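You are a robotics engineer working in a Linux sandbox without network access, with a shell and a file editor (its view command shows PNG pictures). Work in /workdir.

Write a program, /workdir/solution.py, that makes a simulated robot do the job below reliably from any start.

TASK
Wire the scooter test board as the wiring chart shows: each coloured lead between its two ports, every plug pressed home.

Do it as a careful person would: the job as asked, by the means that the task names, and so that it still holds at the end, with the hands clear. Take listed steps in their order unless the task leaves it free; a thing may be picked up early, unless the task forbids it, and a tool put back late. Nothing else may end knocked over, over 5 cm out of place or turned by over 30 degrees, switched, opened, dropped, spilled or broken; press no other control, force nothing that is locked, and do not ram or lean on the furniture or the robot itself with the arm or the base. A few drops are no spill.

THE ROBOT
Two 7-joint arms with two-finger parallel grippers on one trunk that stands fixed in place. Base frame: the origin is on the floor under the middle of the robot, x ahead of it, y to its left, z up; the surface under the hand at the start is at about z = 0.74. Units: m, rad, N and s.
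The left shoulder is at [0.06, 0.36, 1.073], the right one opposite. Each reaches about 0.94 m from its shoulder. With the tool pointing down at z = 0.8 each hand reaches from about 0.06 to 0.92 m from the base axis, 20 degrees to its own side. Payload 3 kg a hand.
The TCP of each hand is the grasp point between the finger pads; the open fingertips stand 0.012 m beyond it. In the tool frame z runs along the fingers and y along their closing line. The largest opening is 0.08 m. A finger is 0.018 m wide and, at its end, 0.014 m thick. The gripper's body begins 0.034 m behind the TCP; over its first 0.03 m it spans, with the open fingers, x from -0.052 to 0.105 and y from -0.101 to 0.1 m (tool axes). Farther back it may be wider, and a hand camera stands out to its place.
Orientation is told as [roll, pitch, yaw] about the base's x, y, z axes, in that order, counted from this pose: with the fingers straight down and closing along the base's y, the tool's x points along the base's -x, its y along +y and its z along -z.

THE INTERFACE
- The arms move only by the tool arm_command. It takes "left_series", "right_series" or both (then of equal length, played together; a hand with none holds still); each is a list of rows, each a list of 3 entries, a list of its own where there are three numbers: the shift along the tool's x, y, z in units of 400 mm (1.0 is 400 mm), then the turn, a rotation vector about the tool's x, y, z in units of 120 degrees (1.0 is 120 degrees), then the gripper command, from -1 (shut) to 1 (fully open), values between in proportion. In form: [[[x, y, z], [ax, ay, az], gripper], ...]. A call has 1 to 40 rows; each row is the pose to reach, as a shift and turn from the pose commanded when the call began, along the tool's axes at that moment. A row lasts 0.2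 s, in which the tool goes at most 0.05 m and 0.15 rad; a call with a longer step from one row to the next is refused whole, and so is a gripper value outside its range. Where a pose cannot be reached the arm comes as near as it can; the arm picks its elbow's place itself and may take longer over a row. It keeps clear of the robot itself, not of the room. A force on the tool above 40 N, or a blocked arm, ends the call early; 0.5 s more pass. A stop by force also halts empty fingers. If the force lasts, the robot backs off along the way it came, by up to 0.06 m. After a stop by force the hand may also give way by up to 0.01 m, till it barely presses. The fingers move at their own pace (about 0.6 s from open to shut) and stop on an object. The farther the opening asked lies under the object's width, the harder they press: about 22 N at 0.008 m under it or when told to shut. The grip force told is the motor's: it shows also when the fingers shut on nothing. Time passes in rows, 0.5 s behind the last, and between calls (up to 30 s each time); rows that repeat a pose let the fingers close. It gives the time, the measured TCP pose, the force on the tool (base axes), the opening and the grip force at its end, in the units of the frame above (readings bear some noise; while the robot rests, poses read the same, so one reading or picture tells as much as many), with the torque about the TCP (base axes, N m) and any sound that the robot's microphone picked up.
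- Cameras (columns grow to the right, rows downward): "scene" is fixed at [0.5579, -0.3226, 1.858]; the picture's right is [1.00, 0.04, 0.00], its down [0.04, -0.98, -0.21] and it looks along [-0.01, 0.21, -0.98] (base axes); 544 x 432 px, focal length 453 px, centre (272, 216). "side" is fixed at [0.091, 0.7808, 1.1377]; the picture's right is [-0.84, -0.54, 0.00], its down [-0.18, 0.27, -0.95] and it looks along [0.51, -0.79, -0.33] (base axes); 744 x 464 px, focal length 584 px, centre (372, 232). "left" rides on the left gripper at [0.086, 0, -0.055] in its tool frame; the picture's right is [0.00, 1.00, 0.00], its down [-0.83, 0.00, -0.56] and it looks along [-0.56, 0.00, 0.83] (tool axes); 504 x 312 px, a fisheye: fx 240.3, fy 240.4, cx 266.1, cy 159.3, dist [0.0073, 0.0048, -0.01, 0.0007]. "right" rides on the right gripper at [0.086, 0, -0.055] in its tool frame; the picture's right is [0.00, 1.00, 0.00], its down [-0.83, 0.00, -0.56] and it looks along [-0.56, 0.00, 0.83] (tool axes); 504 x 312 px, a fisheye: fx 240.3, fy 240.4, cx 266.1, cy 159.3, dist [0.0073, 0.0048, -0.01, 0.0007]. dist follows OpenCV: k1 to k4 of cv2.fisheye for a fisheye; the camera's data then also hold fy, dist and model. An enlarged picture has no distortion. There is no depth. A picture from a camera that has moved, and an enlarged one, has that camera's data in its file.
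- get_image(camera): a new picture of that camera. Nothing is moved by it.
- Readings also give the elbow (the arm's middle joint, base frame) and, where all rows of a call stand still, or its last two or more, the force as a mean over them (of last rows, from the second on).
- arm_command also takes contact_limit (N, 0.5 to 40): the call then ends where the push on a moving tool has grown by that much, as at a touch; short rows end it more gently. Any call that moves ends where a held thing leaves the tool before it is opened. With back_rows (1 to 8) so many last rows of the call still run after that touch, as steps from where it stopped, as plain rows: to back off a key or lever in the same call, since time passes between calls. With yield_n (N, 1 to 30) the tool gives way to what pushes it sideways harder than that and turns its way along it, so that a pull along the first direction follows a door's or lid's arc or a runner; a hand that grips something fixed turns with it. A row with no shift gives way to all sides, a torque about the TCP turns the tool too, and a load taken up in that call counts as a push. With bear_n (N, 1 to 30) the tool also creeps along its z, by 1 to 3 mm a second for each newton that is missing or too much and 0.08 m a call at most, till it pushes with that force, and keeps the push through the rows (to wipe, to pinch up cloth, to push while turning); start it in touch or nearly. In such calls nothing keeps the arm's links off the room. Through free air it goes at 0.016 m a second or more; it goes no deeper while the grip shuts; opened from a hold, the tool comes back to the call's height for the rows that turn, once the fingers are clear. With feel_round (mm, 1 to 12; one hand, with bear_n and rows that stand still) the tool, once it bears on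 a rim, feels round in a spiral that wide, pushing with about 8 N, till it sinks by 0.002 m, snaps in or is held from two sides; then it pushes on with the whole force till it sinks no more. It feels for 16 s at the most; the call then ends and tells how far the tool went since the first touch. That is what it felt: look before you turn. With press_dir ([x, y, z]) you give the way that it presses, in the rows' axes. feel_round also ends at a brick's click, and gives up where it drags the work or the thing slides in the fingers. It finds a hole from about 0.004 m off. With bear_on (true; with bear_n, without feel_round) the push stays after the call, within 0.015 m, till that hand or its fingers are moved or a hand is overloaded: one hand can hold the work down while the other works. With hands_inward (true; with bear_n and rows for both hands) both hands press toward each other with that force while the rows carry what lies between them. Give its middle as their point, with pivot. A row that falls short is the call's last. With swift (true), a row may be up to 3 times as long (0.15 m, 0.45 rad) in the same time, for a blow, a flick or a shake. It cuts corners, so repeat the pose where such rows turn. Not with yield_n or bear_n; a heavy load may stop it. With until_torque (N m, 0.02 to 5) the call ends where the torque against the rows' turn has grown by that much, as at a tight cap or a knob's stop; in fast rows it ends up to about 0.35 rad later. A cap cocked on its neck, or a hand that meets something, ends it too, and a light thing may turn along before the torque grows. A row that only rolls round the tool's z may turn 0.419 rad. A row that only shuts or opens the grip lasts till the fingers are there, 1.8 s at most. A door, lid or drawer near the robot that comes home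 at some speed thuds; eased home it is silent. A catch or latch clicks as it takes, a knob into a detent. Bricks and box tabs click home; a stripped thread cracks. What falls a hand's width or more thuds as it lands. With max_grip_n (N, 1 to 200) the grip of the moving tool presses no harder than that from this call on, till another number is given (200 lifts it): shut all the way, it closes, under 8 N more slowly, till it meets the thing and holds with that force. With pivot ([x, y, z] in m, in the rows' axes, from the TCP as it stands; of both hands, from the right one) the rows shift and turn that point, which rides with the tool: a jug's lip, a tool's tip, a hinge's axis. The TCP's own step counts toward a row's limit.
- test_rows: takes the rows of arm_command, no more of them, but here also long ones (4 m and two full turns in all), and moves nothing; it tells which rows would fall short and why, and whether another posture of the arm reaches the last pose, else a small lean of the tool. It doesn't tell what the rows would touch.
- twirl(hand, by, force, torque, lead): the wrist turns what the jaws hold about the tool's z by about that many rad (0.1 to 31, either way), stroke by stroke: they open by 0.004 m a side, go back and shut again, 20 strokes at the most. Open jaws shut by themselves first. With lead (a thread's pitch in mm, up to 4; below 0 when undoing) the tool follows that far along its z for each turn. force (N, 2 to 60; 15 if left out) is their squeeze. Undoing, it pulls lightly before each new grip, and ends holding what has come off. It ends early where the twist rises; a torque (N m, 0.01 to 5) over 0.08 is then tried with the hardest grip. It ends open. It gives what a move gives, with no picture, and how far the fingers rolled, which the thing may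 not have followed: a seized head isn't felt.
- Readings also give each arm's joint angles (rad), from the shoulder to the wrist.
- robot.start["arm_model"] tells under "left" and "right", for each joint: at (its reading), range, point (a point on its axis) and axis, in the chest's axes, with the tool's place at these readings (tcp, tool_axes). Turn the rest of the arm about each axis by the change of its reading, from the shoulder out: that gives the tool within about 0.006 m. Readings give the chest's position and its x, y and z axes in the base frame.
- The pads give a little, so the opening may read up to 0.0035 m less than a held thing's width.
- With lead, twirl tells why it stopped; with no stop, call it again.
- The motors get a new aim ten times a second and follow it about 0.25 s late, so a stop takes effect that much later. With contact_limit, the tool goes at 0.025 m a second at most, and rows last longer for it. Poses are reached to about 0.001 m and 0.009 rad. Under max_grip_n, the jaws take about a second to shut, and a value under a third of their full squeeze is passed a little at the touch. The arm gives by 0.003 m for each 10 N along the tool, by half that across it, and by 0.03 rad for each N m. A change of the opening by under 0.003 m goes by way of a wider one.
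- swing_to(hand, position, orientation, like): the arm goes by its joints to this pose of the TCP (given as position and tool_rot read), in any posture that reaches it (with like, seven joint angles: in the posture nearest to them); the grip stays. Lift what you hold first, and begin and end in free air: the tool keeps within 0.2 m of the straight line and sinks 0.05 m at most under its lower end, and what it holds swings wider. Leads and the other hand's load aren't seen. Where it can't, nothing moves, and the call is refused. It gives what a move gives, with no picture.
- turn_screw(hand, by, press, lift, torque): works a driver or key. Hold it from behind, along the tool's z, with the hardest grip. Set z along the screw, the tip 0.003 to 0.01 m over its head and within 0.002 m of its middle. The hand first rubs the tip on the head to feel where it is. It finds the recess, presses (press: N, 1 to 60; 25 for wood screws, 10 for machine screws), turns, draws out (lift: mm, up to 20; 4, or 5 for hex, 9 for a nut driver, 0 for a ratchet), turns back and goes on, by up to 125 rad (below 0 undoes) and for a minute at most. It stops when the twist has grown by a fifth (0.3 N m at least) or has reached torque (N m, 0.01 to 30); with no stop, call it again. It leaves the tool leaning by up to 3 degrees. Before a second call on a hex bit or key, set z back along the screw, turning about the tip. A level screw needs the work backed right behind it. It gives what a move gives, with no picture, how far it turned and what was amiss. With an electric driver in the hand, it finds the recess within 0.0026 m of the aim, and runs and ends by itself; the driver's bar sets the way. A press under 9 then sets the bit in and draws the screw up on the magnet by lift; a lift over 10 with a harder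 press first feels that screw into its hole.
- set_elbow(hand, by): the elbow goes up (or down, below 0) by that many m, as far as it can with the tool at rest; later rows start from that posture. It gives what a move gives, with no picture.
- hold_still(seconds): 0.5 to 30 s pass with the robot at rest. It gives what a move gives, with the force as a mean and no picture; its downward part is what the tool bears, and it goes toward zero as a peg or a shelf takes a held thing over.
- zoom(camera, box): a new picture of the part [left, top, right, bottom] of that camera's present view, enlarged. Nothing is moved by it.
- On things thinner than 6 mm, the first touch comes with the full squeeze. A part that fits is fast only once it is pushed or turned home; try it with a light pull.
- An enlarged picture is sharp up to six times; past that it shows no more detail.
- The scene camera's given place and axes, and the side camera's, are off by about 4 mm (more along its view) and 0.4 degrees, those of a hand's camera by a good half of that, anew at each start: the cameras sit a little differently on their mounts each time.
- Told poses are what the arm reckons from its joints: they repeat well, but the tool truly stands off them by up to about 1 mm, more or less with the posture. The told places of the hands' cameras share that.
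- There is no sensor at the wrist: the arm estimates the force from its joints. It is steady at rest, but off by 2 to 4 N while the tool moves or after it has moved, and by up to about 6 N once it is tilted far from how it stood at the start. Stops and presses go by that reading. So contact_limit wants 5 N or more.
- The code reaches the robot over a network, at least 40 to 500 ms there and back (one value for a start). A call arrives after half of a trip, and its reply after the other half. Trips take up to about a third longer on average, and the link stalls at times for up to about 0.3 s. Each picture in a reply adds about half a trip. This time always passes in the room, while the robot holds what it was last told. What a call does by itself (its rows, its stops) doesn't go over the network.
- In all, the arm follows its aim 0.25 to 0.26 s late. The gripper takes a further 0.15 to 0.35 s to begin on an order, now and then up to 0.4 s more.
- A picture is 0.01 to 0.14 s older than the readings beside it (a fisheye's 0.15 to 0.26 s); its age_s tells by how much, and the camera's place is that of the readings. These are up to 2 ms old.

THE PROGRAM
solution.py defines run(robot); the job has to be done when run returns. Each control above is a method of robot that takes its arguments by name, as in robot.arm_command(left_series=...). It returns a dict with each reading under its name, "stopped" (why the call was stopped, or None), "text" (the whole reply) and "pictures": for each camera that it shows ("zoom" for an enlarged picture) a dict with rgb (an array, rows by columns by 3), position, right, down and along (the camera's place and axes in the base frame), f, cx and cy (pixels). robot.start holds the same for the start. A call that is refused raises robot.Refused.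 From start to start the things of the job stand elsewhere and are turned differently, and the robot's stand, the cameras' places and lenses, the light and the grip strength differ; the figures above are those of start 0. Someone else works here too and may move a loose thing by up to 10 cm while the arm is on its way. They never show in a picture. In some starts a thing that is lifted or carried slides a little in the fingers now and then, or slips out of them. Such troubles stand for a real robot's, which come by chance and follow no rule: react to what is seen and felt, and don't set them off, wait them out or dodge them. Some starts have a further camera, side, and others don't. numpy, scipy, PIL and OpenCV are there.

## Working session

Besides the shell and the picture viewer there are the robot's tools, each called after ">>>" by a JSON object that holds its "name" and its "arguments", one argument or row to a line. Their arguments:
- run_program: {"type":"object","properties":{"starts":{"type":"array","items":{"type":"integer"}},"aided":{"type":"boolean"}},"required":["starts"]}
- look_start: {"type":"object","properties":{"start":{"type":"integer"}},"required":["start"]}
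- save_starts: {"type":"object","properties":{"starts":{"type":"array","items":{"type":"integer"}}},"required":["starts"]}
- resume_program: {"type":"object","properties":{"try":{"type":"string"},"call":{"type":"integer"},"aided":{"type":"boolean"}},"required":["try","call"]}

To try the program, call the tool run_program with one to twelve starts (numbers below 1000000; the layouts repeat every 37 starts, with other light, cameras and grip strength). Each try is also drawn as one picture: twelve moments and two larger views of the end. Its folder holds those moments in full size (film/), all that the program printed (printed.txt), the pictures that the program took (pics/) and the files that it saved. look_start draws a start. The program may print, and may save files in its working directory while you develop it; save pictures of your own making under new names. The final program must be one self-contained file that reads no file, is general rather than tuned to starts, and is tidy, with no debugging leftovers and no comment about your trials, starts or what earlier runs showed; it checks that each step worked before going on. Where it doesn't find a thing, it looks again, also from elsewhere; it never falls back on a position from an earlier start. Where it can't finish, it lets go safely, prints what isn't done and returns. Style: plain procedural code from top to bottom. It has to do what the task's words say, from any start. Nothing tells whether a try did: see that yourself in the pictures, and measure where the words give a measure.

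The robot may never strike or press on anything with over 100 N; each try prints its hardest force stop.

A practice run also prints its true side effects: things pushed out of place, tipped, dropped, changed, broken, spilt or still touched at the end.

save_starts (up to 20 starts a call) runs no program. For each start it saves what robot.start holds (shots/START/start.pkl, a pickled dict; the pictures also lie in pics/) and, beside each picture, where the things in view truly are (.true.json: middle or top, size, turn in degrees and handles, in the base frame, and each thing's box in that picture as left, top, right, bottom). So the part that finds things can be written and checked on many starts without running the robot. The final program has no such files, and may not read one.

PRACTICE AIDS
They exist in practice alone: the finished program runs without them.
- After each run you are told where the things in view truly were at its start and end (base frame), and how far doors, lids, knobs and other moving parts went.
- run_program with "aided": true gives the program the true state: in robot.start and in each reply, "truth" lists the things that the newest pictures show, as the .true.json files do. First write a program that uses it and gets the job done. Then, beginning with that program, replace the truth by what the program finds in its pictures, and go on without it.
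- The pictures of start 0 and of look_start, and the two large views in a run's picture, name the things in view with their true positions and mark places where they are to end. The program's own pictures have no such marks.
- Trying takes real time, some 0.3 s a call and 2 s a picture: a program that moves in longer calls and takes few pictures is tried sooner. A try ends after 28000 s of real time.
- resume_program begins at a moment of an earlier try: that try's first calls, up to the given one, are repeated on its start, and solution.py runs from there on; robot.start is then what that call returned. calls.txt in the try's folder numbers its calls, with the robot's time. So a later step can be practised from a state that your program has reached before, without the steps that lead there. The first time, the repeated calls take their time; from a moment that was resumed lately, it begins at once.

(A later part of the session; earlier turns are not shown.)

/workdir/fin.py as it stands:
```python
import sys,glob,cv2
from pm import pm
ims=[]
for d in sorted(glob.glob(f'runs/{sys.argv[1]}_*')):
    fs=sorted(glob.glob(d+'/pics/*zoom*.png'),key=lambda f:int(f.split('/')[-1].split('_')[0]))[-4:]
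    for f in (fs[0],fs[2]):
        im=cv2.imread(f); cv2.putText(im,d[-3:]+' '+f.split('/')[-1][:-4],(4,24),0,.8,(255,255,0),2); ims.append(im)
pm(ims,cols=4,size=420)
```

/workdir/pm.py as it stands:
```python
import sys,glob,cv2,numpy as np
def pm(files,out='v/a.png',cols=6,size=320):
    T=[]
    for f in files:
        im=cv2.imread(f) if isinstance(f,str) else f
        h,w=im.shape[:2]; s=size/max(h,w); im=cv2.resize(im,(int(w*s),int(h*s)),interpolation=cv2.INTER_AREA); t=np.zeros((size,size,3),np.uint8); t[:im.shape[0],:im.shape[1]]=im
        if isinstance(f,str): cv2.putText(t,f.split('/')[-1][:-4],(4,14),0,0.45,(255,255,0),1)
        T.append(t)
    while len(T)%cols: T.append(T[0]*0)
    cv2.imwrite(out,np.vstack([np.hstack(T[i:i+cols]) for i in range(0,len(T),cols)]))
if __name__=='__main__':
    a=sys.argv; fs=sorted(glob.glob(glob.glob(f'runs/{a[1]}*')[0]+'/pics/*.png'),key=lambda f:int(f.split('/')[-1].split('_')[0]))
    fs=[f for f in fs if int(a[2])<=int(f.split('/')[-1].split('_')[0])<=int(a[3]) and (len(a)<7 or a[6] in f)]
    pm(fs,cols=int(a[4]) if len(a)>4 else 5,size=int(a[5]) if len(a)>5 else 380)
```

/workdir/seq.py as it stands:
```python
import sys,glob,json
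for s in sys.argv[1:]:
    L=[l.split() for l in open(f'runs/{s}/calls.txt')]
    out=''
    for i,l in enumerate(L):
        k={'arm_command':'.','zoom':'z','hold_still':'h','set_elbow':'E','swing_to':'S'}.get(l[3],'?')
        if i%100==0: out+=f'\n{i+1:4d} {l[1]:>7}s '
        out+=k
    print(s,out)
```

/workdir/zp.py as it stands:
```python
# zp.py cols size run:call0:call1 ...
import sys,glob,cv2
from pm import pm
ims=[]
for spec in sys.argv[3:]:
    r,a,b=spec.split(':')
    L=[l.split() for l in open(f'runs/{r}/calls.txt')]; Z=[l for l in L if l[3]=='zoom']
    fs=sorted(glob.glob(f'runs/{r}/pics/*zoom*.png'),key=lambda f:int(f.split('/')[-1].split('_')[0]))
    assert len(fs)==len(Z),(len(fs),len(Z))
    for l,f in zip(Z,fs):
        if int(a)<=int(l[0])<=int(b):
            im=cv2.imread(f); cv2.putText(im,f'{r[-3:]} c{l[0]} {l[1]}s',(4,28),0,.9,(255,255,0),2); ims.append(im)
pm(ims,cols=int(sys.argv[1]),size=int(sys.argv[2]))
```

View /workdir/v/a1.png

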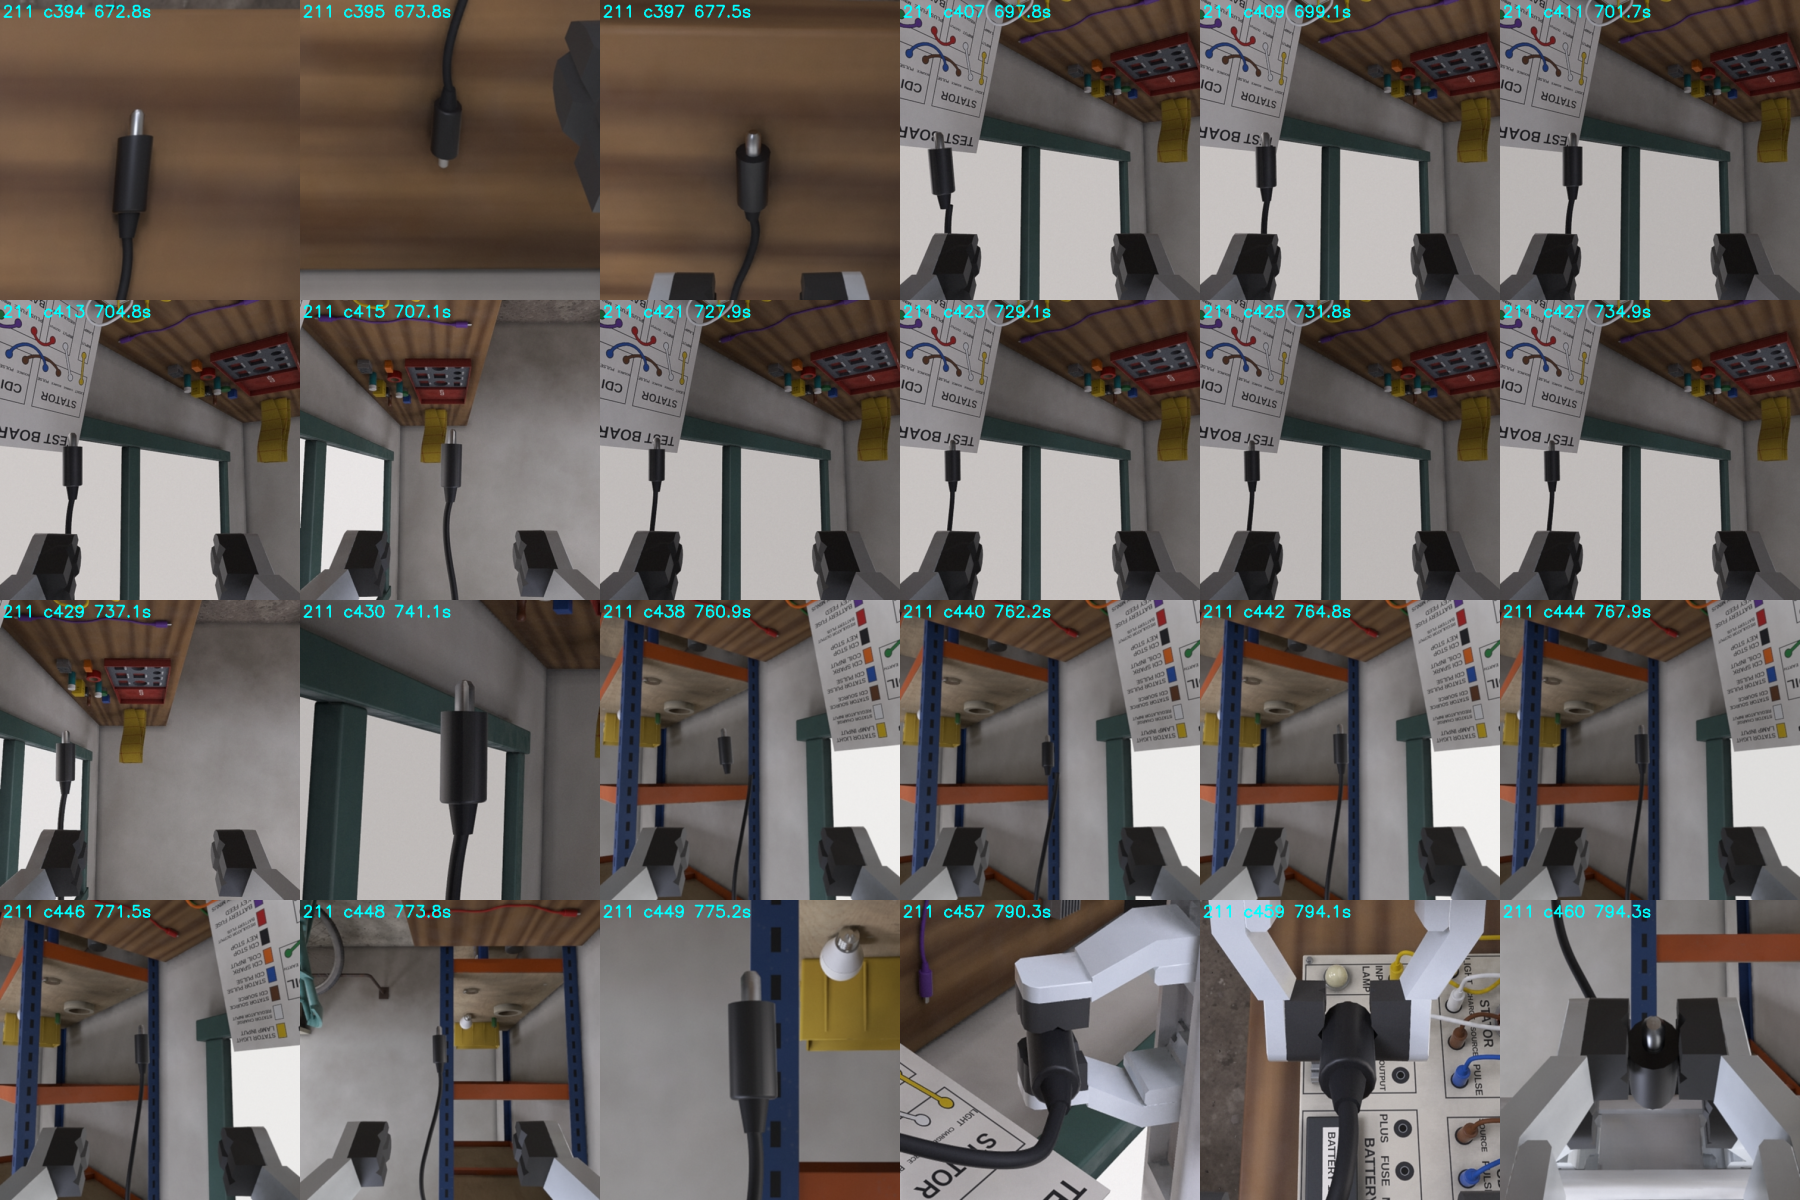

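```bash
cd /workdir; python3 zp.py 6 300 027_start201:306:340 027_start210:505:600; cp v/a.png v/a2.png
```

```text
(no output)
```

View /workdir/v/a2.png

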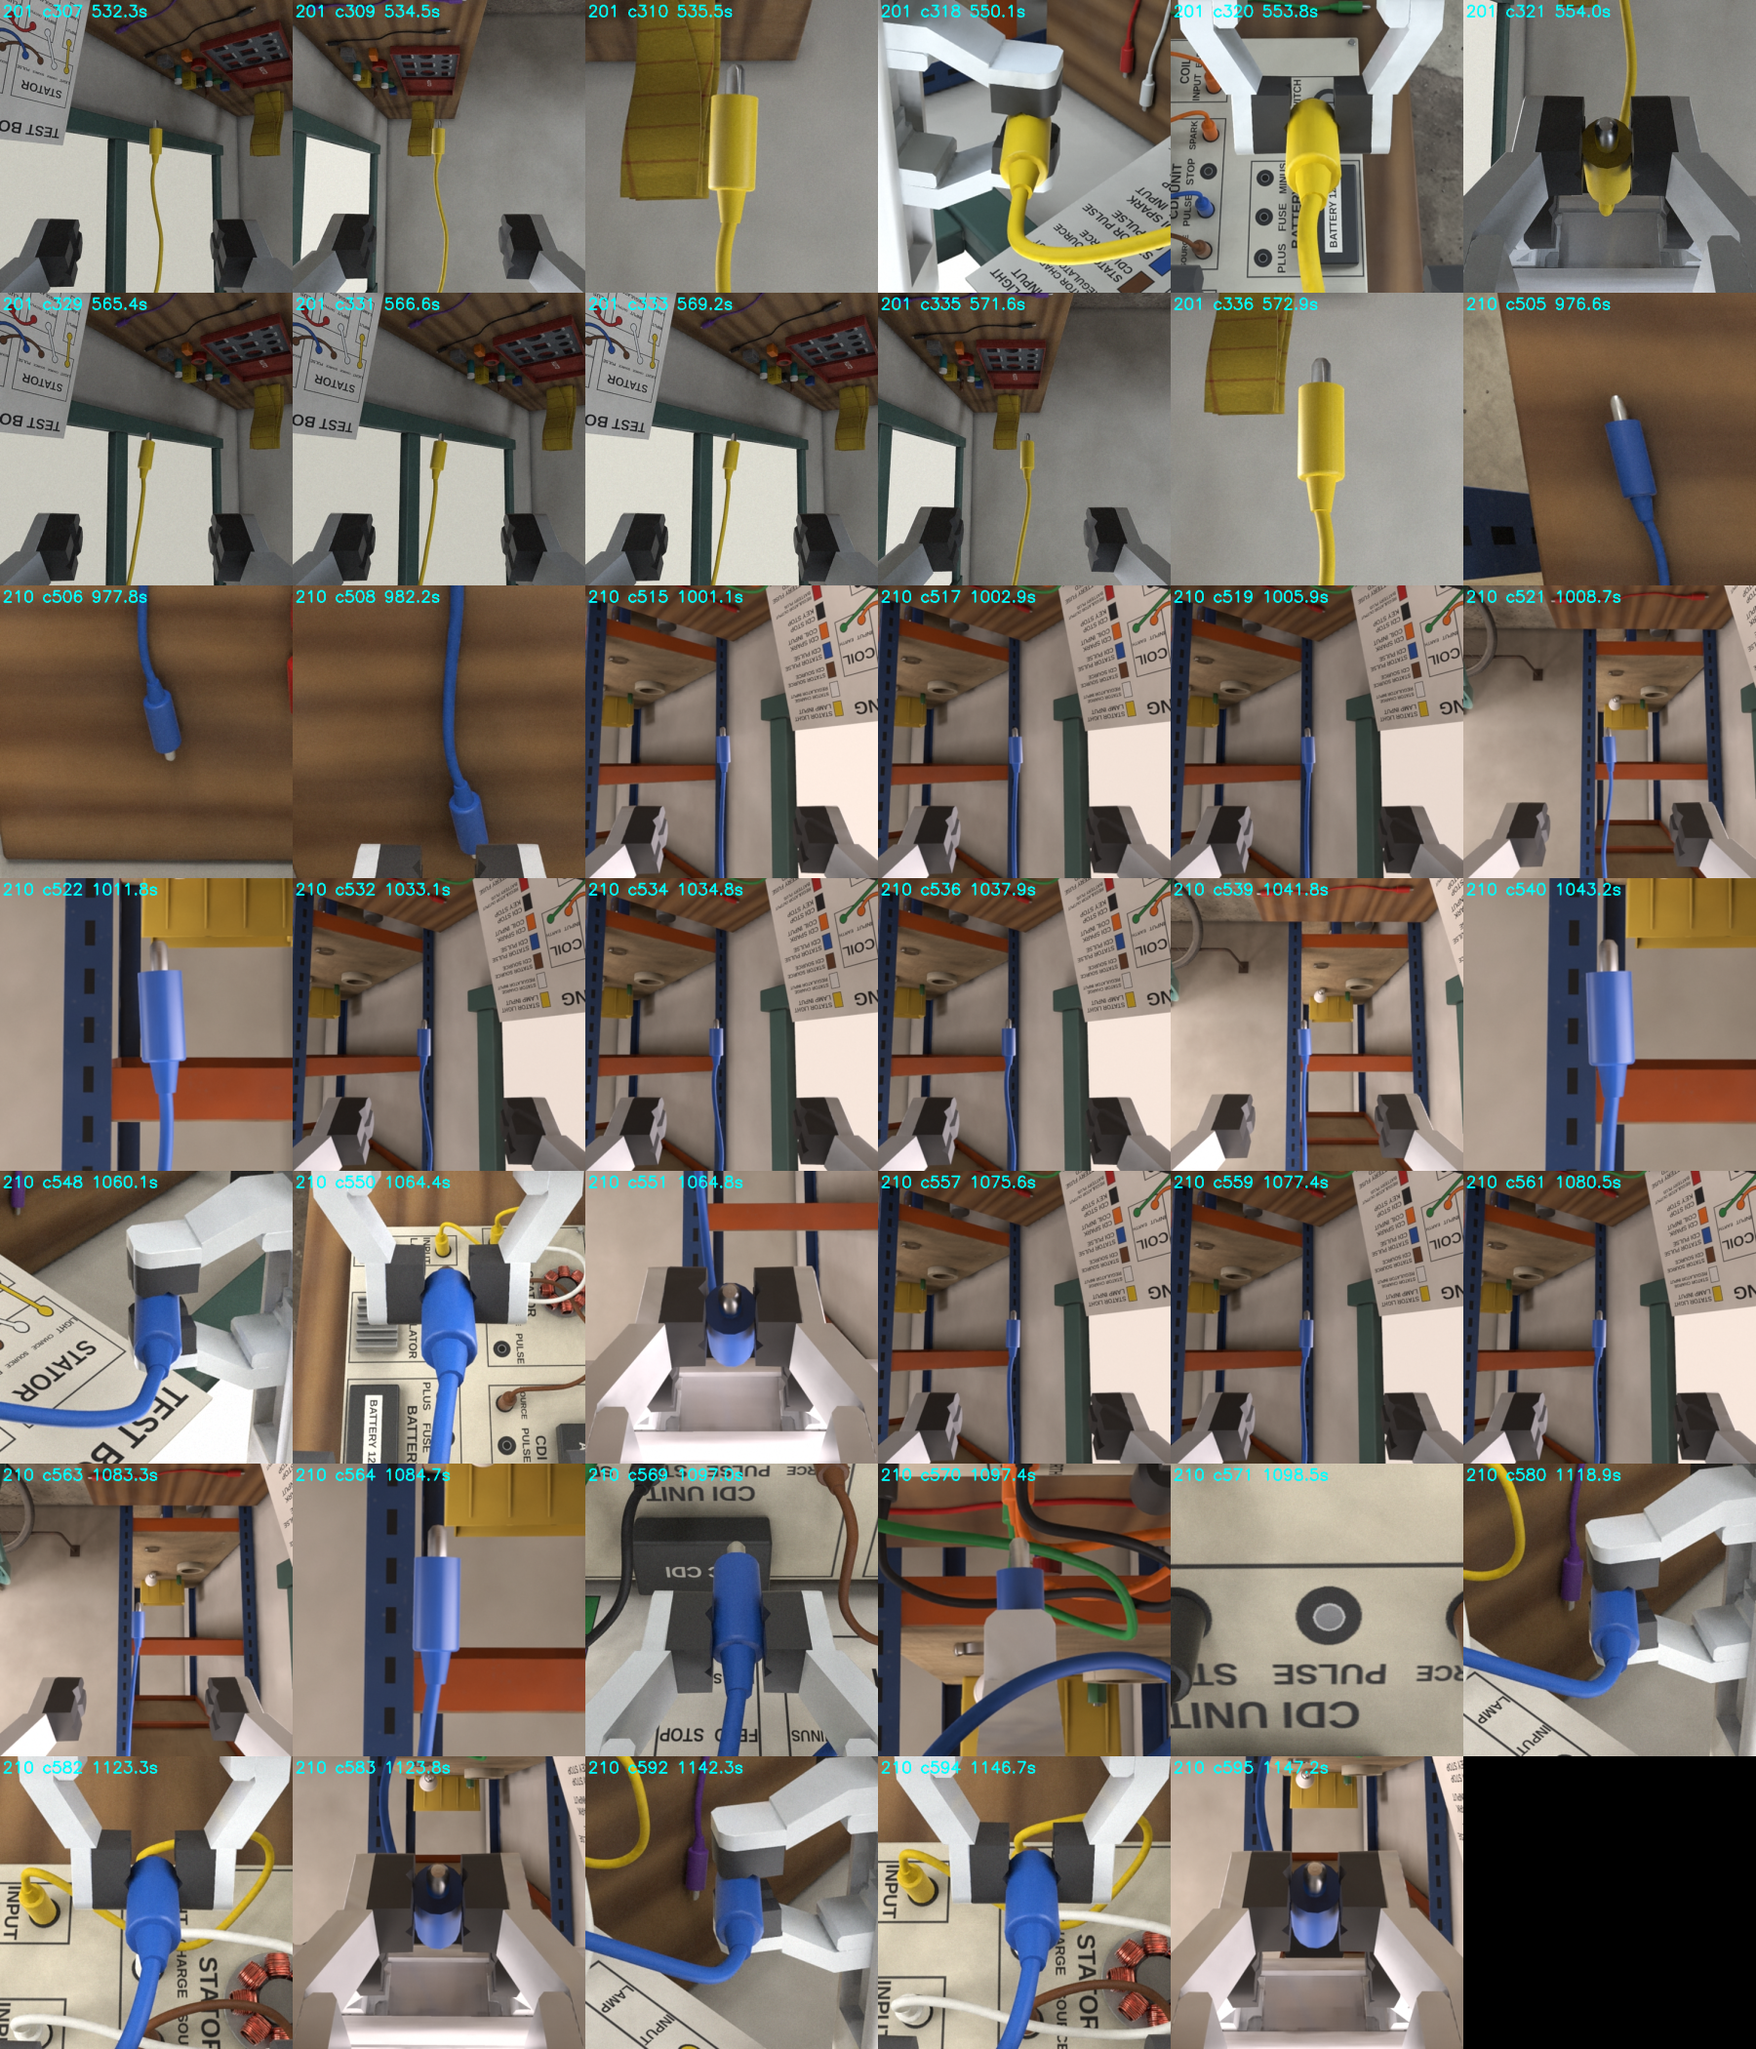

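>>> {"name": "run_program", "arguments": {
  "starts": [219,220,221,3700,3701,3703,3705,3707,3709,3712,3719,3727],
  "aided": false
}}

```text
start 219: the program ran to its end; ended at 1253 s after 664 calls; force stops 0; side effects: none; picture: runs/028_start219/film.png
truly, at the start (base frame, m): orange patch lead middle [0.56, 0.22, 0.743]; orange plug middle [0.412, 0.221, 0.746], turned -91.0 degrees; orange plug middle [0.707, 0.218, 0.746], turned -91.0 degrees; yellow patch lead middle [0.586, 0.269, 0.743]; yellow plug middle [0.439, 0.27, 0.746], turned -90.0 degrees; yellow plug middle [0.733, 0.269, 0.746], turned -90.0 degrees; purple patch lead middle [0.569, 0.324, 0.743]; purple plug middle [0.422, 0.325, 0.746], turned -91.0 degrees; purple plug middle [0.716, 0.322, 0.746], turned -91.0 degrees; brown patch lead middle [0.582, 0.414, 0.744]; brown plug middle [0.439, 0.452, 0.746], turned -103.0 degrees; brown plug middle [0.724, 0.375, 0.746], turned -105.0 degrees; black patch lead middle [0.535, 0.408, 0.743]; black plug middle [0.389, 0.396, 0.746], turned -87.0 degrees; black plug middle [0.681, 0.418, 0.746], turned -91.0 degrees; green patch lead middle [0.577, -0.277, 0.743]
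truly, at the end (base frame, m): orange patch lead middle [0.591, -0.147, 0.807]; orange plug middle [0.552, -0.163, 0.777], turned -96.0 degrees; orange plug middle [0.551, -0.113, 0.777], turned -94.0 degrees; yellow patch lead middle [0.556, 0.138, 0.816]; yellow plug middle [0.497, 0.152, 0.777], turned -90.0 degrees; yellow plug middle [0.552, 0.161, 0.777], turned -95.0 degrees; purple patch lead middle [0.539, -0.079, 0.823]; purple plug middle [0.498, -0.121, 0.777], turned -87.0 degrees; purple plug middle [0.499, -0.032, 0.777], turned -98.0 degrees; brown patch lead middle [0.592, 0.038, 0.809]; brown plug middle [0.551, -0.002, 0.777], turned -101.0 degrees; brown plug middle [0.551, 0.086, 0.777], turned -92.0 degrees; black patch lead middle [0.563, -0.13, 0.824]; black plug middle [0.497, -0.159, 0.777], turned -95.0 degrees; black plug middle [0.553, -0.076, 0.777], turned -93.0 degrees; green patch lead middle [0.558, -0.132, 0.821]
All leads are wired.

start 220: the program ran to its end; ended at 1580 s after 780 calls; force stops 0; side effects: none; picture: runs/028_start220/film.png
truly, at the start (base frame, m): orange patch lead middle [0.557, 0.317, 0.743]; orange plug middle [0.41, 0.306, 0.746], turned -86.0 degrees; orange plug middle [0.703, 0.328, 0.746], turned -86.0 degrees; yellow patch lead middle [0.595, 0.387, 0.743]; yellow plug middle [0.448, 0.384, 0.746], turned -89.0 degrees; yellow plug middle [0.742, 0.389, 0.746], turned -89.0 degrees; purple patch lead middle [0.549, 0.43, 0.743]; purple plug middle [0.402, 0.427, 0.746], turned -89.0 degrees; purple plug middle [0.696, 0.433, 0.746], turned -89.0 degrees; brown patch lead middle [0.595, 0.476, 0.743]; brown plug middle [0.448, 0.48, 0.746], turned -91.0 degrees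; brown plug middle [0.742, 0.473, 0.746], turned -91.0 degrees; black patch lead middle [0.604, 0.558, 0.743]; black plug middle [0.458, 0.538, 0.746], turned -82.0 degrees; black plug middle [0.75, 0.577, 0.746], turned -82.0 degrees; green patch lead middle [0.583, -0.16, 0.743]
truly, at the end (base frame, m): orange patch lead middle [0.593, -0.047, 0.811]; orange plug middle [0.552, -0.063, 0.777], turned -105.0 degrees; orange plug middle [0.553, -0.013, 0.777], turned -95.0 degrees; yellow patch lead middle [0.56, 0.252, 0.8]; yellow plug middle [0.497, 0.252, 0.777], turned -83.0 degrees; yellow plug middle [0.551, 0.261, 0.777], turned -93.0 degrees; purple patch lead middle [0.54, 0.02, 0.822]; purple plug middle [0.497, -0.021, 0.777], turned -90.0 degrees; purple plug middle [0.499, 0.068, 0.777], turned -99.0 degrees; brown patch lead middle [0.592, 0.135, 0.81]; brown plug middle [0.551, 0.098, 0.777], turned -95.0 degrees; brown plug middle [0.552, 0.186, 0.777], turned -93.0 degrees; black patch lead middle [0.562, -0.026, 0.824]; black plug middle [0.497, -0.059, 0.777], turned -95.0 degrees; black plug middle [0.552, 0.024, 0.777], turned -97.0 degrees; green patch lead middle [0.558, -0.031, 0.821]
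All leads are wired.

start 221: the program ran to its end; ended at 1463 s after 747 calls; force stops 0; side effects: none; picture: runs/028_start221/film.png
truly, at the start (base frame, m): orange patch lead middle [0.713, 0.125, 0.743]; orange plug middle [0.567, 0.11, 0.746], turned -84.0 degrees; orange plug middle [0.86, 0.14, 0.746], turned -84.0 degrees; yellow patch lead middle [0.698, 0.177, 0.743]; yellow plug middle [0.551, 0.174, 0.746], turned -89.0 degrees; yellow plug middle [0.845, 0.179, 0.746], turned -89.0 degrees; purple patch lead middle [0.752, 0.239, 0.743]; purple plug middle [0.604, 0.238, 0.746], turned -90.0 degrees; purple plug middle [0.899, 0.239, 0.746], turned -90.0 degrees; brown patch lead middle [0.733, 0.272, 0.743]; brown plug middle [0.586, 0.269, 0.746], turned -89.0 degrees; brown plug middle [0.88, 0.275, 0.746], turned -89.0 degrees; black patch lead middle [0.74, 0.352, 0.743]; black plug middle [0.596, 0.319, 0.746], turned -77.0 degrees; black plug middle [0.884, 0.384, 0.746], turned -77.0 degrees; green patch lead middle [0.719, -0.373, 0.743]
truly, at the end (base frame, m): orange patch lead middle [0.741, -0.24, 0.8]; orange plug middle [0.702, -0.264, 0.777], turned -82.0 degrees; orange plug middle [0.701, -0.213, 0.777], turned -100.0 degrees; yellow patch lead middle [0.707, 0.049, 0.79]; yellow plug middle [0.648, 0.052, 0.777], turned -82.0 degrees; yellow plug middle [0.701, 0.061, 0.777], turned -91.0 degrees; purple patch lead middle [0.686, -0.179, 0.819]; purple plug middle [0.647, -0.221, 0.777], turned -83.0 degrees; purple plug middle [0.647, -0.132, 0.777], turned -101.0 degrees; brown patch lead middle [0.739, -0.055, 0.794]; brown plug middle [0.702, -0.101, 0.777], turned -86.0 degrees; brown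 plug middle [0.701, -0.015, 0.777], turned -101.0 degrees; black patch lead middle [0.712, -0.223, 0.81]; black plug middle [0.647, -0.259, 0.777], turned -85.0 degrees; black plug middle [0.701, -0.176, 0.777], turned -102.0 degrees; green patch lead middle [0.709, -0.23, 0.814]
next_step: the plug did not snap home
All leads are wired.

start 3700: the program ran to its end; ended at 1175 s after 697 calls; force stops 0; side effects: none; picture: runs/028_start3700/film.png
truly, at the start (base frame, m): orange patch lead middle [0.646, 0.169, 0.743]; orange plug middle [0.499, 0.165, 0.746], turned -88.0 degrees; orange plug middle [0.793, 0.173, 0.746], turned -88.0 degrees; yellow patch lead middle [0.618, 0.204, 0.743]; yellow plug middle [0.471, 0.198, 0.746], turned -88.0 degrees; yellow plug middle [0.765, 0.21, 0.746], turned -88.0 degrees; purple patch lead middle [0.637, 0.26, 0.743]; purple plug middle [0.49, 0.262, 0.746], turned -91.0 degrees; purple plug middle [0.784, 0.257, 0.746], turned -91.0 degrees; brown patch lead middle [0.629, 0.314, 0.743]; brown plug middle [0.481, 0.32, 0.746], turned -92.0 degrees; brown plug middle [0.776, 0.308, 0.746], turned -92.0 degrees; black patch lead middle [0.625, 0.378, 0.743]; black plug middle [0.479, 0.388, 0.746], turned -94.0 degrees; black plug middle [0.772, 0.368, 0.746], turned -94.0 degrees; green patch lead middle [0.638, -0.321, 0.743]
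truly, at the end (base frame, m): orange patch lead middle [0.644, -0.199, 0.806]; orange plug middle [0.602, -0.214, 0.777], turned 85.0 degrees; orange plug middle [0.603, -0.164, 0.777], turned 105.0 degrees; yellow patch lead middle [0.609, 0.09, 0.813]; yellow plug middle [0.548, 0.102, 0.777], turned -86.0 degrees; yellow plug middle [0.601, 0.111, 0.777], turned -102.0 degrees; purple patch lead middle [0.587, -0.128, 0.821]; purple plug middle [0.548, -0.171, 0.777], turned -85.0 degrees; purple plug middle [0.547, -0.082, 0.777], turned -101.0 degrees; brown patch lead middle [0.642, -0.01, 0.809]; brown plug middle [0.602, -0.052, 0.777], turned -93.0 degrees; brown plug middle [0.601, 0.036, 0.777], turned -96.0 degrees; black patch lead middle [0.615, -0.175, 0.813]; black plug middle [0.547, -0.209, 0.777], turned -87.0 degrees; black plug middle [0.602, -0.126, 0.777], turned -104.0 degrees; green patch lead middle [0.608, -0.182, 0.811]
All leads are wired.

start 3701: the program ran to its end; ended at 1329 s after 656 calls; force stops 0; side effects: none; picture: runs/028_start3701/film.png
truly, at the start (base frame, m): orange patch lead middle [0.601, 0.162, 0.743]; orange plug middle [0.454, 0.157, 0.746], turned -88.0 degrees; orange plug middle [0.748, 0.167, 0.746], turned -88.0 degrees; yellow patch lead middle [0.629, 0.234, 0.743]; yellow plug middle [0.482, 0.236, 0.746], turned -91.0 degrees; yellow plug middle [0.776, 0.231, 0.746], turned -91.0 degrees; purple patch lead middle [0.635, 0.277, 0.743]; purple plug middle [0.487, 0.275, 0.746], turned -89.0 degrees; purple plug middle [0.782, 0.279, 0.746], turned -89.0 degrees; brown patch lead middle [0.632, 0.329, 0.743]; brown plug middle [0.485, 0.325, 0.746], turned -88.0 degrees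; brown plug middle [0.779, 0.333, 0.746], turned -88.0 degrees; black patch lead middle [0.619, 0.379, 0.743]; black plug middle [0.472, 0.392, 0.746], turned -95.0 degrees; black plug middle [0.765, 0.365, 0.746], turned -95.0 degrees; green patch lead middle [0.65, -0.316, 0.743]
truly, at the end (base frame, m): orange patch lead middle [0.643, -0.193, 0.815]; orange plug middle [0.602, -0.214, 0.777], turned -78.0 degrees; orange plug middle [0.602, -0.163, 0.777], turned -100.0 degrees; yellow patch lead middle [0.609, 0.088, 0.817]; yellow plug middle [0.548, 0.102, 0.777], turned -93.0 degrees; yellow plug middle [0.602, 0.111, 0.777], turned -97.0 degrees; purple patch lead middle [0.588, -0.131, 0.823]; purple plug middle [0.548, -0.171, 0.777], turned -85.0 degrees; purple plug middle [0.548, -0.082, 0.777], turned -99.0 degrees; brown patch lead middle [0.642, -0.015, 0.81]; brown plug middle [0.601, -0.051, 0.777], turned -99.0 degrees; brown plug middle [0.602, 0.036, 0.777], turned -98.0 degrees; black patch lead middle [0.612, -0.18, 0.826]; black plug middle [0.548, -0.209, 0.777], turned -81.0 degrees; black plug middle [0.602, -0.126, 0.777], turned -104.0 degrees; green patch lead middle [0.608, -0.182, 0.824]
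All leads are wired.

start 3703: the program ran to its end; ended at 1188 s after 670 calls; force stops 0; side effects: none; picture: runs/028_start3703/film.png
truly, at the start (base frame, m): orange patch lead middle [0.651, 0.108, 0.743]; orange plug middle [0.503, 0.11, 0.746], turned -91.0 degrees; orange plug middle [0.798, 0.106, 0.746], turned -91.0 degrees; yellow patch lead middle [0.698, 0.168, 0.743]; yellow plug middle [0.552, 0.185, 0.746], turned -97.0 degrees; yellow plug middle [0.844, 0.151, 0.746], turned -97.0 degrees; purple patch lead middle [0.645, 0.229, 0.743]; purple plug middle [0.497, 0.237, 0.746], turned -93.0 degrees; purple plug middle [0.791, 0.22, 0.746], turned -93.0 degrees; brown patch lead middle [0.71, 0.277, 0.743]; brown plug middle [0.563, 0.281, 0.746], turned -92.0 degrees; brown plug middle [0.857, 0.272, 0.746], turned -92.0 degrees; black patch lead middle [0.642, 0.332, 0.743]; black plug middle [0.495, 0.324, 0.746], turned -87.0 degrees; black plug middle [0.789, 0.34, 0.746], turned -87.0 degrees; green patch lead middle [0.686, -0.378, 0.743]
truly, at the end (base frame, m): orange patch lead middle [0.695, -0.248, 0.814]; orange plug middle [0.652, -0.263, 0.777], turned -102.0 degrees; orange plug middle [0.653, -0.213, 0.777], turned -90.0 degrees; yellow patch lead middle [0.655, 0.036, 0.819]; yellow plug middle [0.598, 0.052, 0.777], turned -98.0 degrees; yellow plug middle [0.652, 0.061, 0.777], turned -96.0 degrees; purple patch lead middle [0.639, -0.182, 0.824]; purple plug middle [0.597, -0.221, 0.777], turned -80.0 degrees; purple plug middle [0.599, -0.132, 0.777], turned -101.0 degrees; brown patch lead middle [0.689, -0.065, 0.805]; brown plug middle [0.651, -0.102, 0.777], turned -95.0 degrees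; brown plug middle [0.651, -0.013, 0.777], turned -96.0 degrees; black patch lead middle [0.663, -0.23, 0.825]; black plug middle [0.597, -0.258, 0.777], turned -82.0 degrees; black plug middle [0.653, -0.176, 0.777], turned -104.0 degrees; green patch lead middle [0.658, -0.232, 0.821]
All leads are wired.

start 3705: the program ran to its end; ended at 1350 s after 663 calls; force stops 0; side effects: none; picture: runs/028_start3705/film.png
truly, at the start (base frame, m): orange patch lead middle [0.673, 0.219, 0.743]; orange plug middle [0.526, 0.221, 0.746], turned -91.0 degrees; orange plug middle [0.821, 0.217, 0.746], turned -91.0 degrees; yellow patch lead middle [0.712, 0.287, 0.743]; yellow plug middle [0.565, 0.291, 0.746], turned -92.0 degrees; yellow plug middle [0.859, 0.282, 0.746], turned -91.0 degrees; purple patch lead middle [0.638, 0.313, 0.743]; purple plug middle [0.491, 0.323, 0.746], turned -95.0 degrees; purple plug middle [0.785, 0.309, 0.746], turned -91.0 degrees; brown patch lead middle [0.654, 0.361, 0.743]; brown plug middle [0.507, 0.358, 0.746], turned -89.0 degrees; brown plug middle [0.801, 0.365, 0.746], turned -89.0 degrees; black patch lead middle [0.697, 0.413, 0.743]; black plug middle [0.551, 0.428, 0.746], turned -96.0 degrees; black plug middle [0.844, 0.399, 0.746], turned -96.0 degrees; green patch lead middle [0.668, -0.268, 0.743]
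truly, at the end (base frame, m): orange patch lead middle [0.693, -0.143, 0.809]; orange plug middle [0.651, -0.163, 0.777], turned -83.0 degrees; orange plug middle [0.653, -0.113, 0.777], turned -102.0 degrees; yellow patch lead middle [0.66, 0.153, 0.804]; yellow plug middle [0.597, 0.152, 0.777], turned -84.0 degrees; yellow plug middle [0.651, 0.161, 0.777], turned -92.0 degrees; purple patch lead middle [0.64, -0.082, 0.823]; purple plug middle [0.598, -0.121, 0.777], turned -94.0 degrees; purple plug middle [0.599, -0.032, 0.777], turned -96.0 degrees; brown patch lead middle [0.691, 0.036, 0.812]; brown plug middle [0.651, -0.001, 0.777], turned -89.0 degrees; brown plug middle [0.652, 0.086, 0.777], turned -100.0 degrees; black patch lead middle [0.661, -0.131, 0.825]; black plug middle [0.598, -0.159, 0.777], turned -87.0 degrees; black plug middle [0.652, -0.076, 0.777], turned -102.0 degrees; green patch lead middle [0.659, -0.133, 0.823]
All leads are wired.

start 3707: the program ran to its end; ended at 1333 s after 758 calls; force stops 0; side effects: none; picture: runs/028_start3707/film.png
truly, at the start (base frame, m): orange patch lead middle [0.608, 0.224, 0.743]; orange plug middle [0.461, 0.217, 0.746], turned -87.0 degrees; orange plug middle [0.755, 0.231, 0.746], turned -87.0 degrees; yellow patch lead middle [0.576, 0.266, 0.743]; yellow plug middle [0.429, 0.262, 0.746], turned -88.0 degrees; yellow plug middle [0.723, 0.27, 0.746], turned -88.0 degrees; purple patch lead middle [0.552, 0.319, 0.743]; purple plug middle [0.405, 0.322, 0.746], turned -91.0 degrees; purple plug middle [0.699, 0.315, 0.746], turned -91.0 degrees; brown patch lead middle [0.606, 0.372, 0.743]; brown plug middle [0.459, 0.369, 0.746], turned -89.0 degrees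; brown plug middle [0.753, 0.375, 0.746], turned -89.0 degrees; black patch lead middle [0.59, 0.445, 0.743]; black plug middle [0.445, 0.473, 0.746], turned -101.0 degrees; black plug middle [0.734, 0.418, 0.746], turned -101.0 degrees; green patch lead middle [0.602, -0.258, 0.743]
truly, at the end (base frame, m): orange patch lead middle [0.594, -0.143, 0.812]; orange plug middle [0.552, -0.164, 0.777], turned -81.0 degrees; orange plug middle [0.552, -0.113, 0.777], turned -95.0 degrees; yellow patch lead middle [0.559, 0.139, 0.816]; yellow plug middle [0.498, 0.151, 0.777], turned -86.0 degrees; yellow plug middle [0.552, 0.161, 0.777], turned -102.0 degrees; purple patch lead middle [0.538, -0.08, 0.822]; purple plug middle [0.498, -0.121, 0.777], turned -86.0 degrees; purple plug middle [0.498, -0.032, 0.777], turned -100.0 degrees; brown patch lead middle [0.592, 0.035, 0.81]; brown plug middle [0.552, -0.002, 0.777], turned -89.0 degrees; brown plug middle [0.552, 0.087, 0.777], turned -101.0 degrees; black patch lead middle [0.564, -0.131, 0.824]; black plug middle [0.498, -0.159, 0.777], turned -86.0 degrees; black plug middle [0.552, -0.076, 0.777], turned -98.0 degrees; green patch lead middle [0.559, -0.132, 0.822]
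All leads are wired.

start 3709: the program ran to its end; ended at 1294 s after 713 calls; force stops 0; side effects: none; picture: runs/028_start3709/film.png
truly, at the start (base frame, m): orange patch lead middle [0.742, 0.127, 0.743]; orange plug middle [0.594, 0.121, 0.746], turned -88.0 degrees; orange plug middle [0.889, 0.132, 0.746], turned -88.0 degrees; yellow patch lead middle [0.737, 0.176, 0.743]; yellow plug middle [0.59, 0.178, 0.746], turned -91.0 degrees; yellow plug middle [0.884, 0.173, 0.746], turned -91.0 degrees; purple patch lead middle [0.699, 0.207, 0.743]; purple plug middle [0.551, 0.209, 0.746], turned -91.0 degrees; purple plug middle [0.846, 0.205, 0.746], turned -91.0 degrees; brown patch lead middle [0.718, 0.242, 0.743]; brown plug middle [0.57, 0.247, 0.746], turned -92.0 degrees; brown plug middle [0.865, 0.237, 0.746], turned -92.0 degrees; black patch lead middle [0.687, 0.285, 0.743]; black plug middle [0.54, 0.286, 0.746], turned -90.0 degrees; black plug middle [0.834, 0.284, 0.746], turned -90.0 degrees; green patch lead middle [0.722, -0.359, 0.743]
truly, at the end (base frame, m): orange patch lead middle [0.744, -0.242, 0.814]; orange plug middle [0.701, -0.264, 0.777], turned -77.0 degrees; orange plug middle [0.703, -0.213, 0.777], turned -97.0 degrees; yellow patch lead middle [0.71, 0.052, 0.803]; yellow plug middle [0.647, 0.052, 0.777], turned -76.0 degrees; yellow plug middle [0.701, 0.061, 0.777], turned -99.0 degrees; purple patch lead middle [0.687, -0.181, 0.824]; purple plug middle [0.647, -0.221, 0.777], turned -90.0 degrees; purple plug middle [0.648, -0.132, 0.777], turned -98.0 degrees; brown patch lead middle [0.74, -0.065, 0.809]; brown plug middle [0.702, -0.102, 0.777], turned -85.0 degrees;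 brown plug middle [0.702, -0.014, 0.777], turned -103.0 degrees; black patch lead middle [0.714, -0.232, 0.824]; black plug middle [0.648, -0.258, 0.777], turned -85.0 degrees; black plug middle [0.703, -0.176, 0.777], turned -101.0 degrees; green patch lead middle [0.7, -0.238, 0.806]
All leads are wired.

start 3712: the program ran to its end; ended at 1333 s after 691 calls; force stops 0; side effects: none; picture: runs/028_start3712/film.png
truly, at the start (base frame, m): orange patch lead middle [0.612, 0.189, 0.743]; orange plug middle [0.464, 0.192, 0.746], turned -91.0 degrees; orange plug middle [0.759, 0.187, 0.746], turned -91.0 degrees; yellow patch lead middle [0.605, 0.235, 0.743]; yellow plug middle [0.458, 0.239, 0.746], turned -92.0 degrees; yellow plug middle [0.752, 0.23, 0.746], turned -92.0 degrees; purple patch lead middle [0.607, 0.283, 0.743]; purple plug middle [0.46, 0.283, 0.746], turned -90.0 degrees; purple plug middle [0.754, 0.282, 0.746], turned -90.0 degrees; brown patch lead middle [0.614, 0.316, 0.743]; brown plug middle [0.466, 0.316, 0.746], turned -90.0 degrees; brown plug middle [0.761, 0.316, 0.746], turned -90.0 degrees; black patch lead middle [0.626, 0.374, 0.743]; black plug middle [0.479, 0.377, 0.746], turned -91.0 degrees; black plug middle [0.773, 0.37, 0.746], turned -91.0 degrees; green patch lead middle [0.606, -0.326, 0.743]
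truly, at the end (base frame, m): orange patch lead middle [0.642, -0.195, 0.81]; orange plug middle [0.601, -0.214, 0.777], turned -81.0 degrees; orange plug middle [0.602, -0.163, 0.777], turned -102.0 degrees; yellow patch lead middle [0.607, 0.088, 0.818]; yellow plug middle [0.548, 0.102, 0.777], turned -93.0 degrees; yellow plug middle [0.602, 0.111, 0.777], turned -98.0 degrees; purple patch lead middle [0.588, -0.133, 0.822]; purple plug middle [0.548, -0.171, 0.777], turned -93.0 degrees; purple plug middle [0.548, -0.082, 0.777], turned -94.0 degrees; brown patch lead middle [0.642, -0.012, 0.81]; brown plug middle [0.602, -0.052, 0.777], turned -87.0 degrees; brown plug middle [0.602, 0.037, 0.777], turned -100.0 degrees; black patch lead middle [0.613, -0.18, 0.825]; black plug middle [0.548, -0.208, 0.777], turned -95.0 degrees; black plug middle [0.602, -0.126, 0.777], turned -94.0 degrees; green patch lead middle [0.609, -0.183, 0.822]
All leads are wired.

start 3719: the program ran to its end; ended at 1268 s after 750 calls; force stops 0; side effects: none; picture: runs/028_start3719/film.png
truly, at the start (base frame, m): orange patch lead middle [0.692, 0.237, 0.743]; orange plug middle [0.545, 0.238, 0.746], turned -91.0 degrees; orange plug middle [0.839, 0.235, 0.746], turned -91.0 degrees; yellow patch lead middle [0.762, 0.259, 0.743]; yellow plug middle [0.615, 0.275, 0.746], turned -98.0 degrees; yellow plug middle [0.908, 0.242, 0.746], turned -97.0 degrees; purple patch lead middle [0.697, 0.305, 0.744]; purple plug middle [0.552, 0.29, 0.746], turned -90.0 degrees; purple plug middle [0.836, 0.352, 0.747], turned -64.0 degrees; brown patch lead middle [0.761, 0.322, 0.744]; brown plug middle [0.617, 0.345, 0.746], turned -101.0 degrees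; brown plug middle [0.908, 0.309, 0.746], turned -96.0 degrees; black patch lead middle [0.725, 0.46, 0.743]; black plug middle [0.579, 0.479, 0.746], turned -97.0 degrees; black plug middle [0.871, 0.442, 0.746], turned -97.0 degrees; green patch lead middle [0.707, -0.262, 0.743]
truly, at the end (base frame, m): orange patch lead middle [0.742, -0.144, 0.808]; orange plug middle [0.701, -0.164, 0.777], turned -83.0 degrees; orange plug middle [0.701, -0.113, 0.777], turned -98.0 degrees; yellow patch lead middle [0.71, 0.153, 0.802]; yellow plug middle [0.647, 0.152, 0.777], turned -82.0 degrees; yellow plug middle [0.701, 0.161, 0.777], turned -96.0 degrees; purple patch lead middle [0.688, -0.08, 0.822]; purple plug middle [0.647, -0.121, 0.777], turned -88.0 degrees; purple plug middle [0.649, -0.032, 0.777], turned -100.0 degrees; brown patch lead middle [0.743, 0.049, 0.81]; brown plug middle [0.703, -0.002, 0.777], turned -98.0 degrees; brown plug middle [0.702, 0.086, 0.777], turned -82.0 degrees; black patch lead middle [0.711, -0.13, 0.825]; black plug middle [0.647, -0.159, 0.777], turned -84.0 degrees; black plug middle [0.701, -0.076, 0.777], turned -100.0 degrees; green patch lead middle [0.709, -0.133, 0.822]
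next_step: the right hand closed to 0.0000 m, which is not a cross hold
All leads are wired.

start 3727: the program ran to its end; ended at 1386 s after 752 calls; force stops 1, the hardest at 40 N; side effects: none; picture: runs/028_start3727/film.png
truly, at the start (base frame, m): orange patch lead middle [0.576, 0.13, 0.743]; orange plug middle [0.429, 0.132, 0.746], turned -91.0 degrees; orange plug middle [0.723, 0.127, 0.746], turned -91.0 degrees; yellow patch lead middle [0.6, 0.178, 0.743]; yellow plug middle [0.453, 0.178, 0.746], turned -90.0 degrees; yellow plug middle [0.747, 0.179, 0.746], turned -89.0 degrees; purple patch lead middle [0.581, 0.23, 0.743]; purple plug middle [0.433, 0.231, 0.746], turned -90.0 degrees; purple plug middle [0.728, 0.23, 0.746], turned -90.0 degrees; brown patch lead middle [0.537, 0.197, 0.743]; brown plug middle [0.39, 0.197, 0.746], turned -91.0 degrees; brown plug middle [0.684, 0.196, 0.746], turned -93.0 degrees; black patch lead middle [0.536, 0.338, 0.743]; black plug middle [0.389, 0.34, 0.746], turned -91.0 degrees; black plug middle [0.683, 0.336, 0.746], turned -91.0 degrees; green patch lead middle [0.613, -0.38, 0.743]
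truly, at the end (base frame, m): orange patch lead middle [0.592, -0.237, 0.799]; orange plug middle [0.552, -0.264, 0.777], turned -87.0 degrees; orange plug middle [0.552, -0.214, 0.777], turned -99.0 degrees; yellow patch lead middle [0.555, 0.036, 0.813]; yellow plug middle [0.497, 0.052, 0.777], turned -91.0 degrees; yellow plug middle [0.552, 0.061, 0.777], turned -96.0 degrees; purple patch lead middle [0.537, -0.172, 0.819]; purple plug middle [0.498, -0.221, 0.777], turned -91.0 degrees; purple plug middle [0.497, -0.132, 0.777], turned -100.0 degrees; brown patch lead middle [0.59, -0.062, 0.799]; brown plug middle [0.552, -0.102, 0.777], turned -93.0 degrees; brown plug middle [0.551, -0.014, 0.777], turned -97.0 degrees; black patch lead middle [0.555, -0.21, 0.807]; black plug middle [0.498, -0.259, 0.777], turned -82.0 degrees; black plug middle [0.552, -0.176, 0.777], turned -103.0 degrees; green patch lead middle [0.561, -0.232, 0.813]
next_step: the plug is no longer where it was seen
next_step: the plug is no longer where it was seen
next_step: the plug is no longer where it was seen
next_step: the plug is no longer where it was seen
All leads are wired.
```

```bash
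cd /workdir; sed -i "s/d\[-3:\]/d.split('start')[1]/; s/cols=4,size=420/cols=6,size=300/" fin.py; python3 fin.py 028; python3 seq.py 028_start3727 028_start221
```

```text
028_start3727 
   1     2.2s ..z.z.z.z.z.....z.z.z.z.z.....z..z.z.zzzzz.z......z.zz.....zhzhz.zz......zzz......z.zz.....zzz......
 101   180.1s ...S.zzzzz.zzz.z......z.zz.....zhzhz.zz....zzz........z.zz.....zzz........S.zzz.z......z.zz......zhz
 201   357.1s hz.zz....zzz......z.zz.....zzz........zzzzz.z......EEEz.zz.....zhzhz.zz......zzz......z.zz.....zzz..
 301   538.6s .....S.zzz.z......z.zz.....zhzhz.zz....zzz.......z.zz......zzz........zzz.z....S....zzz.z........zzz
 401   728.7s .z....S....zzz.z....S....zzz.z........zzz.z....S....zzz.z.........zzz.z......z.zz......zhzhz.zz....z
 501   900.1s zz.......z.zz.......zzz.......SS.zzz.z......zhzhzhz.zz........z.zz.....zhzhz.Ezz....zzz......z.zz...
 601  1085.2s ..zzz.........S.zzz.z......z.zz.....zhzhz.zz....zzz.......z.zz.....zzz.........zzz.z......z.zz.....z
 701  1276.9s hzhz.zz.....zzz......z.zz.....zzz.......S.z.z..z.z..
028_start221 
   1     3.3s .S.z.z.z.z.z.....z.z.z.z.z.....z..z.z.zzz.z......z.zz.....zhzhz.zz.....zzz......z.zz.....zzz........
 101   191.4s zzz.z......z.zz.......zhzhz.zz.....zzz......z.zz.....zzz........SS.zzz..S.zzz.z......zhzhzhz.zz.....
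 201   376.2s ...z.zz......zhzhz.zz....zzz........z.zz......zzz.......S.zzz...zzz.z......z.zz.......zhz.zz....zzz.
 301   557.2s ......zzz........z.zz.....zzz........zzz...zzzzz.z......z.zz.....zhzhz.zz.....zzz......z.zz......zzz
 401   762.2s .......SS.zzz...zzz.z......zhzhz.zz.......z.zz.....zhzhz.zz.....zzz......z.zz.....zzz.......S.zzz..S
 501   961.0s .zzz.z........zzz.z......zhzhz.zz.......z.zz.....zhzhz.zz.....zzz........z.zz.......zzz.......SS.zzz
 601  1155.2s .z......z.zz.....zhz.zz.....zzz........z.zz.....zzz........zzz.z......z.zz......zhzhz.zz......zzz...
 701  1344.0s ...z.zz.....zzz........S.z.z..z.z..............
```

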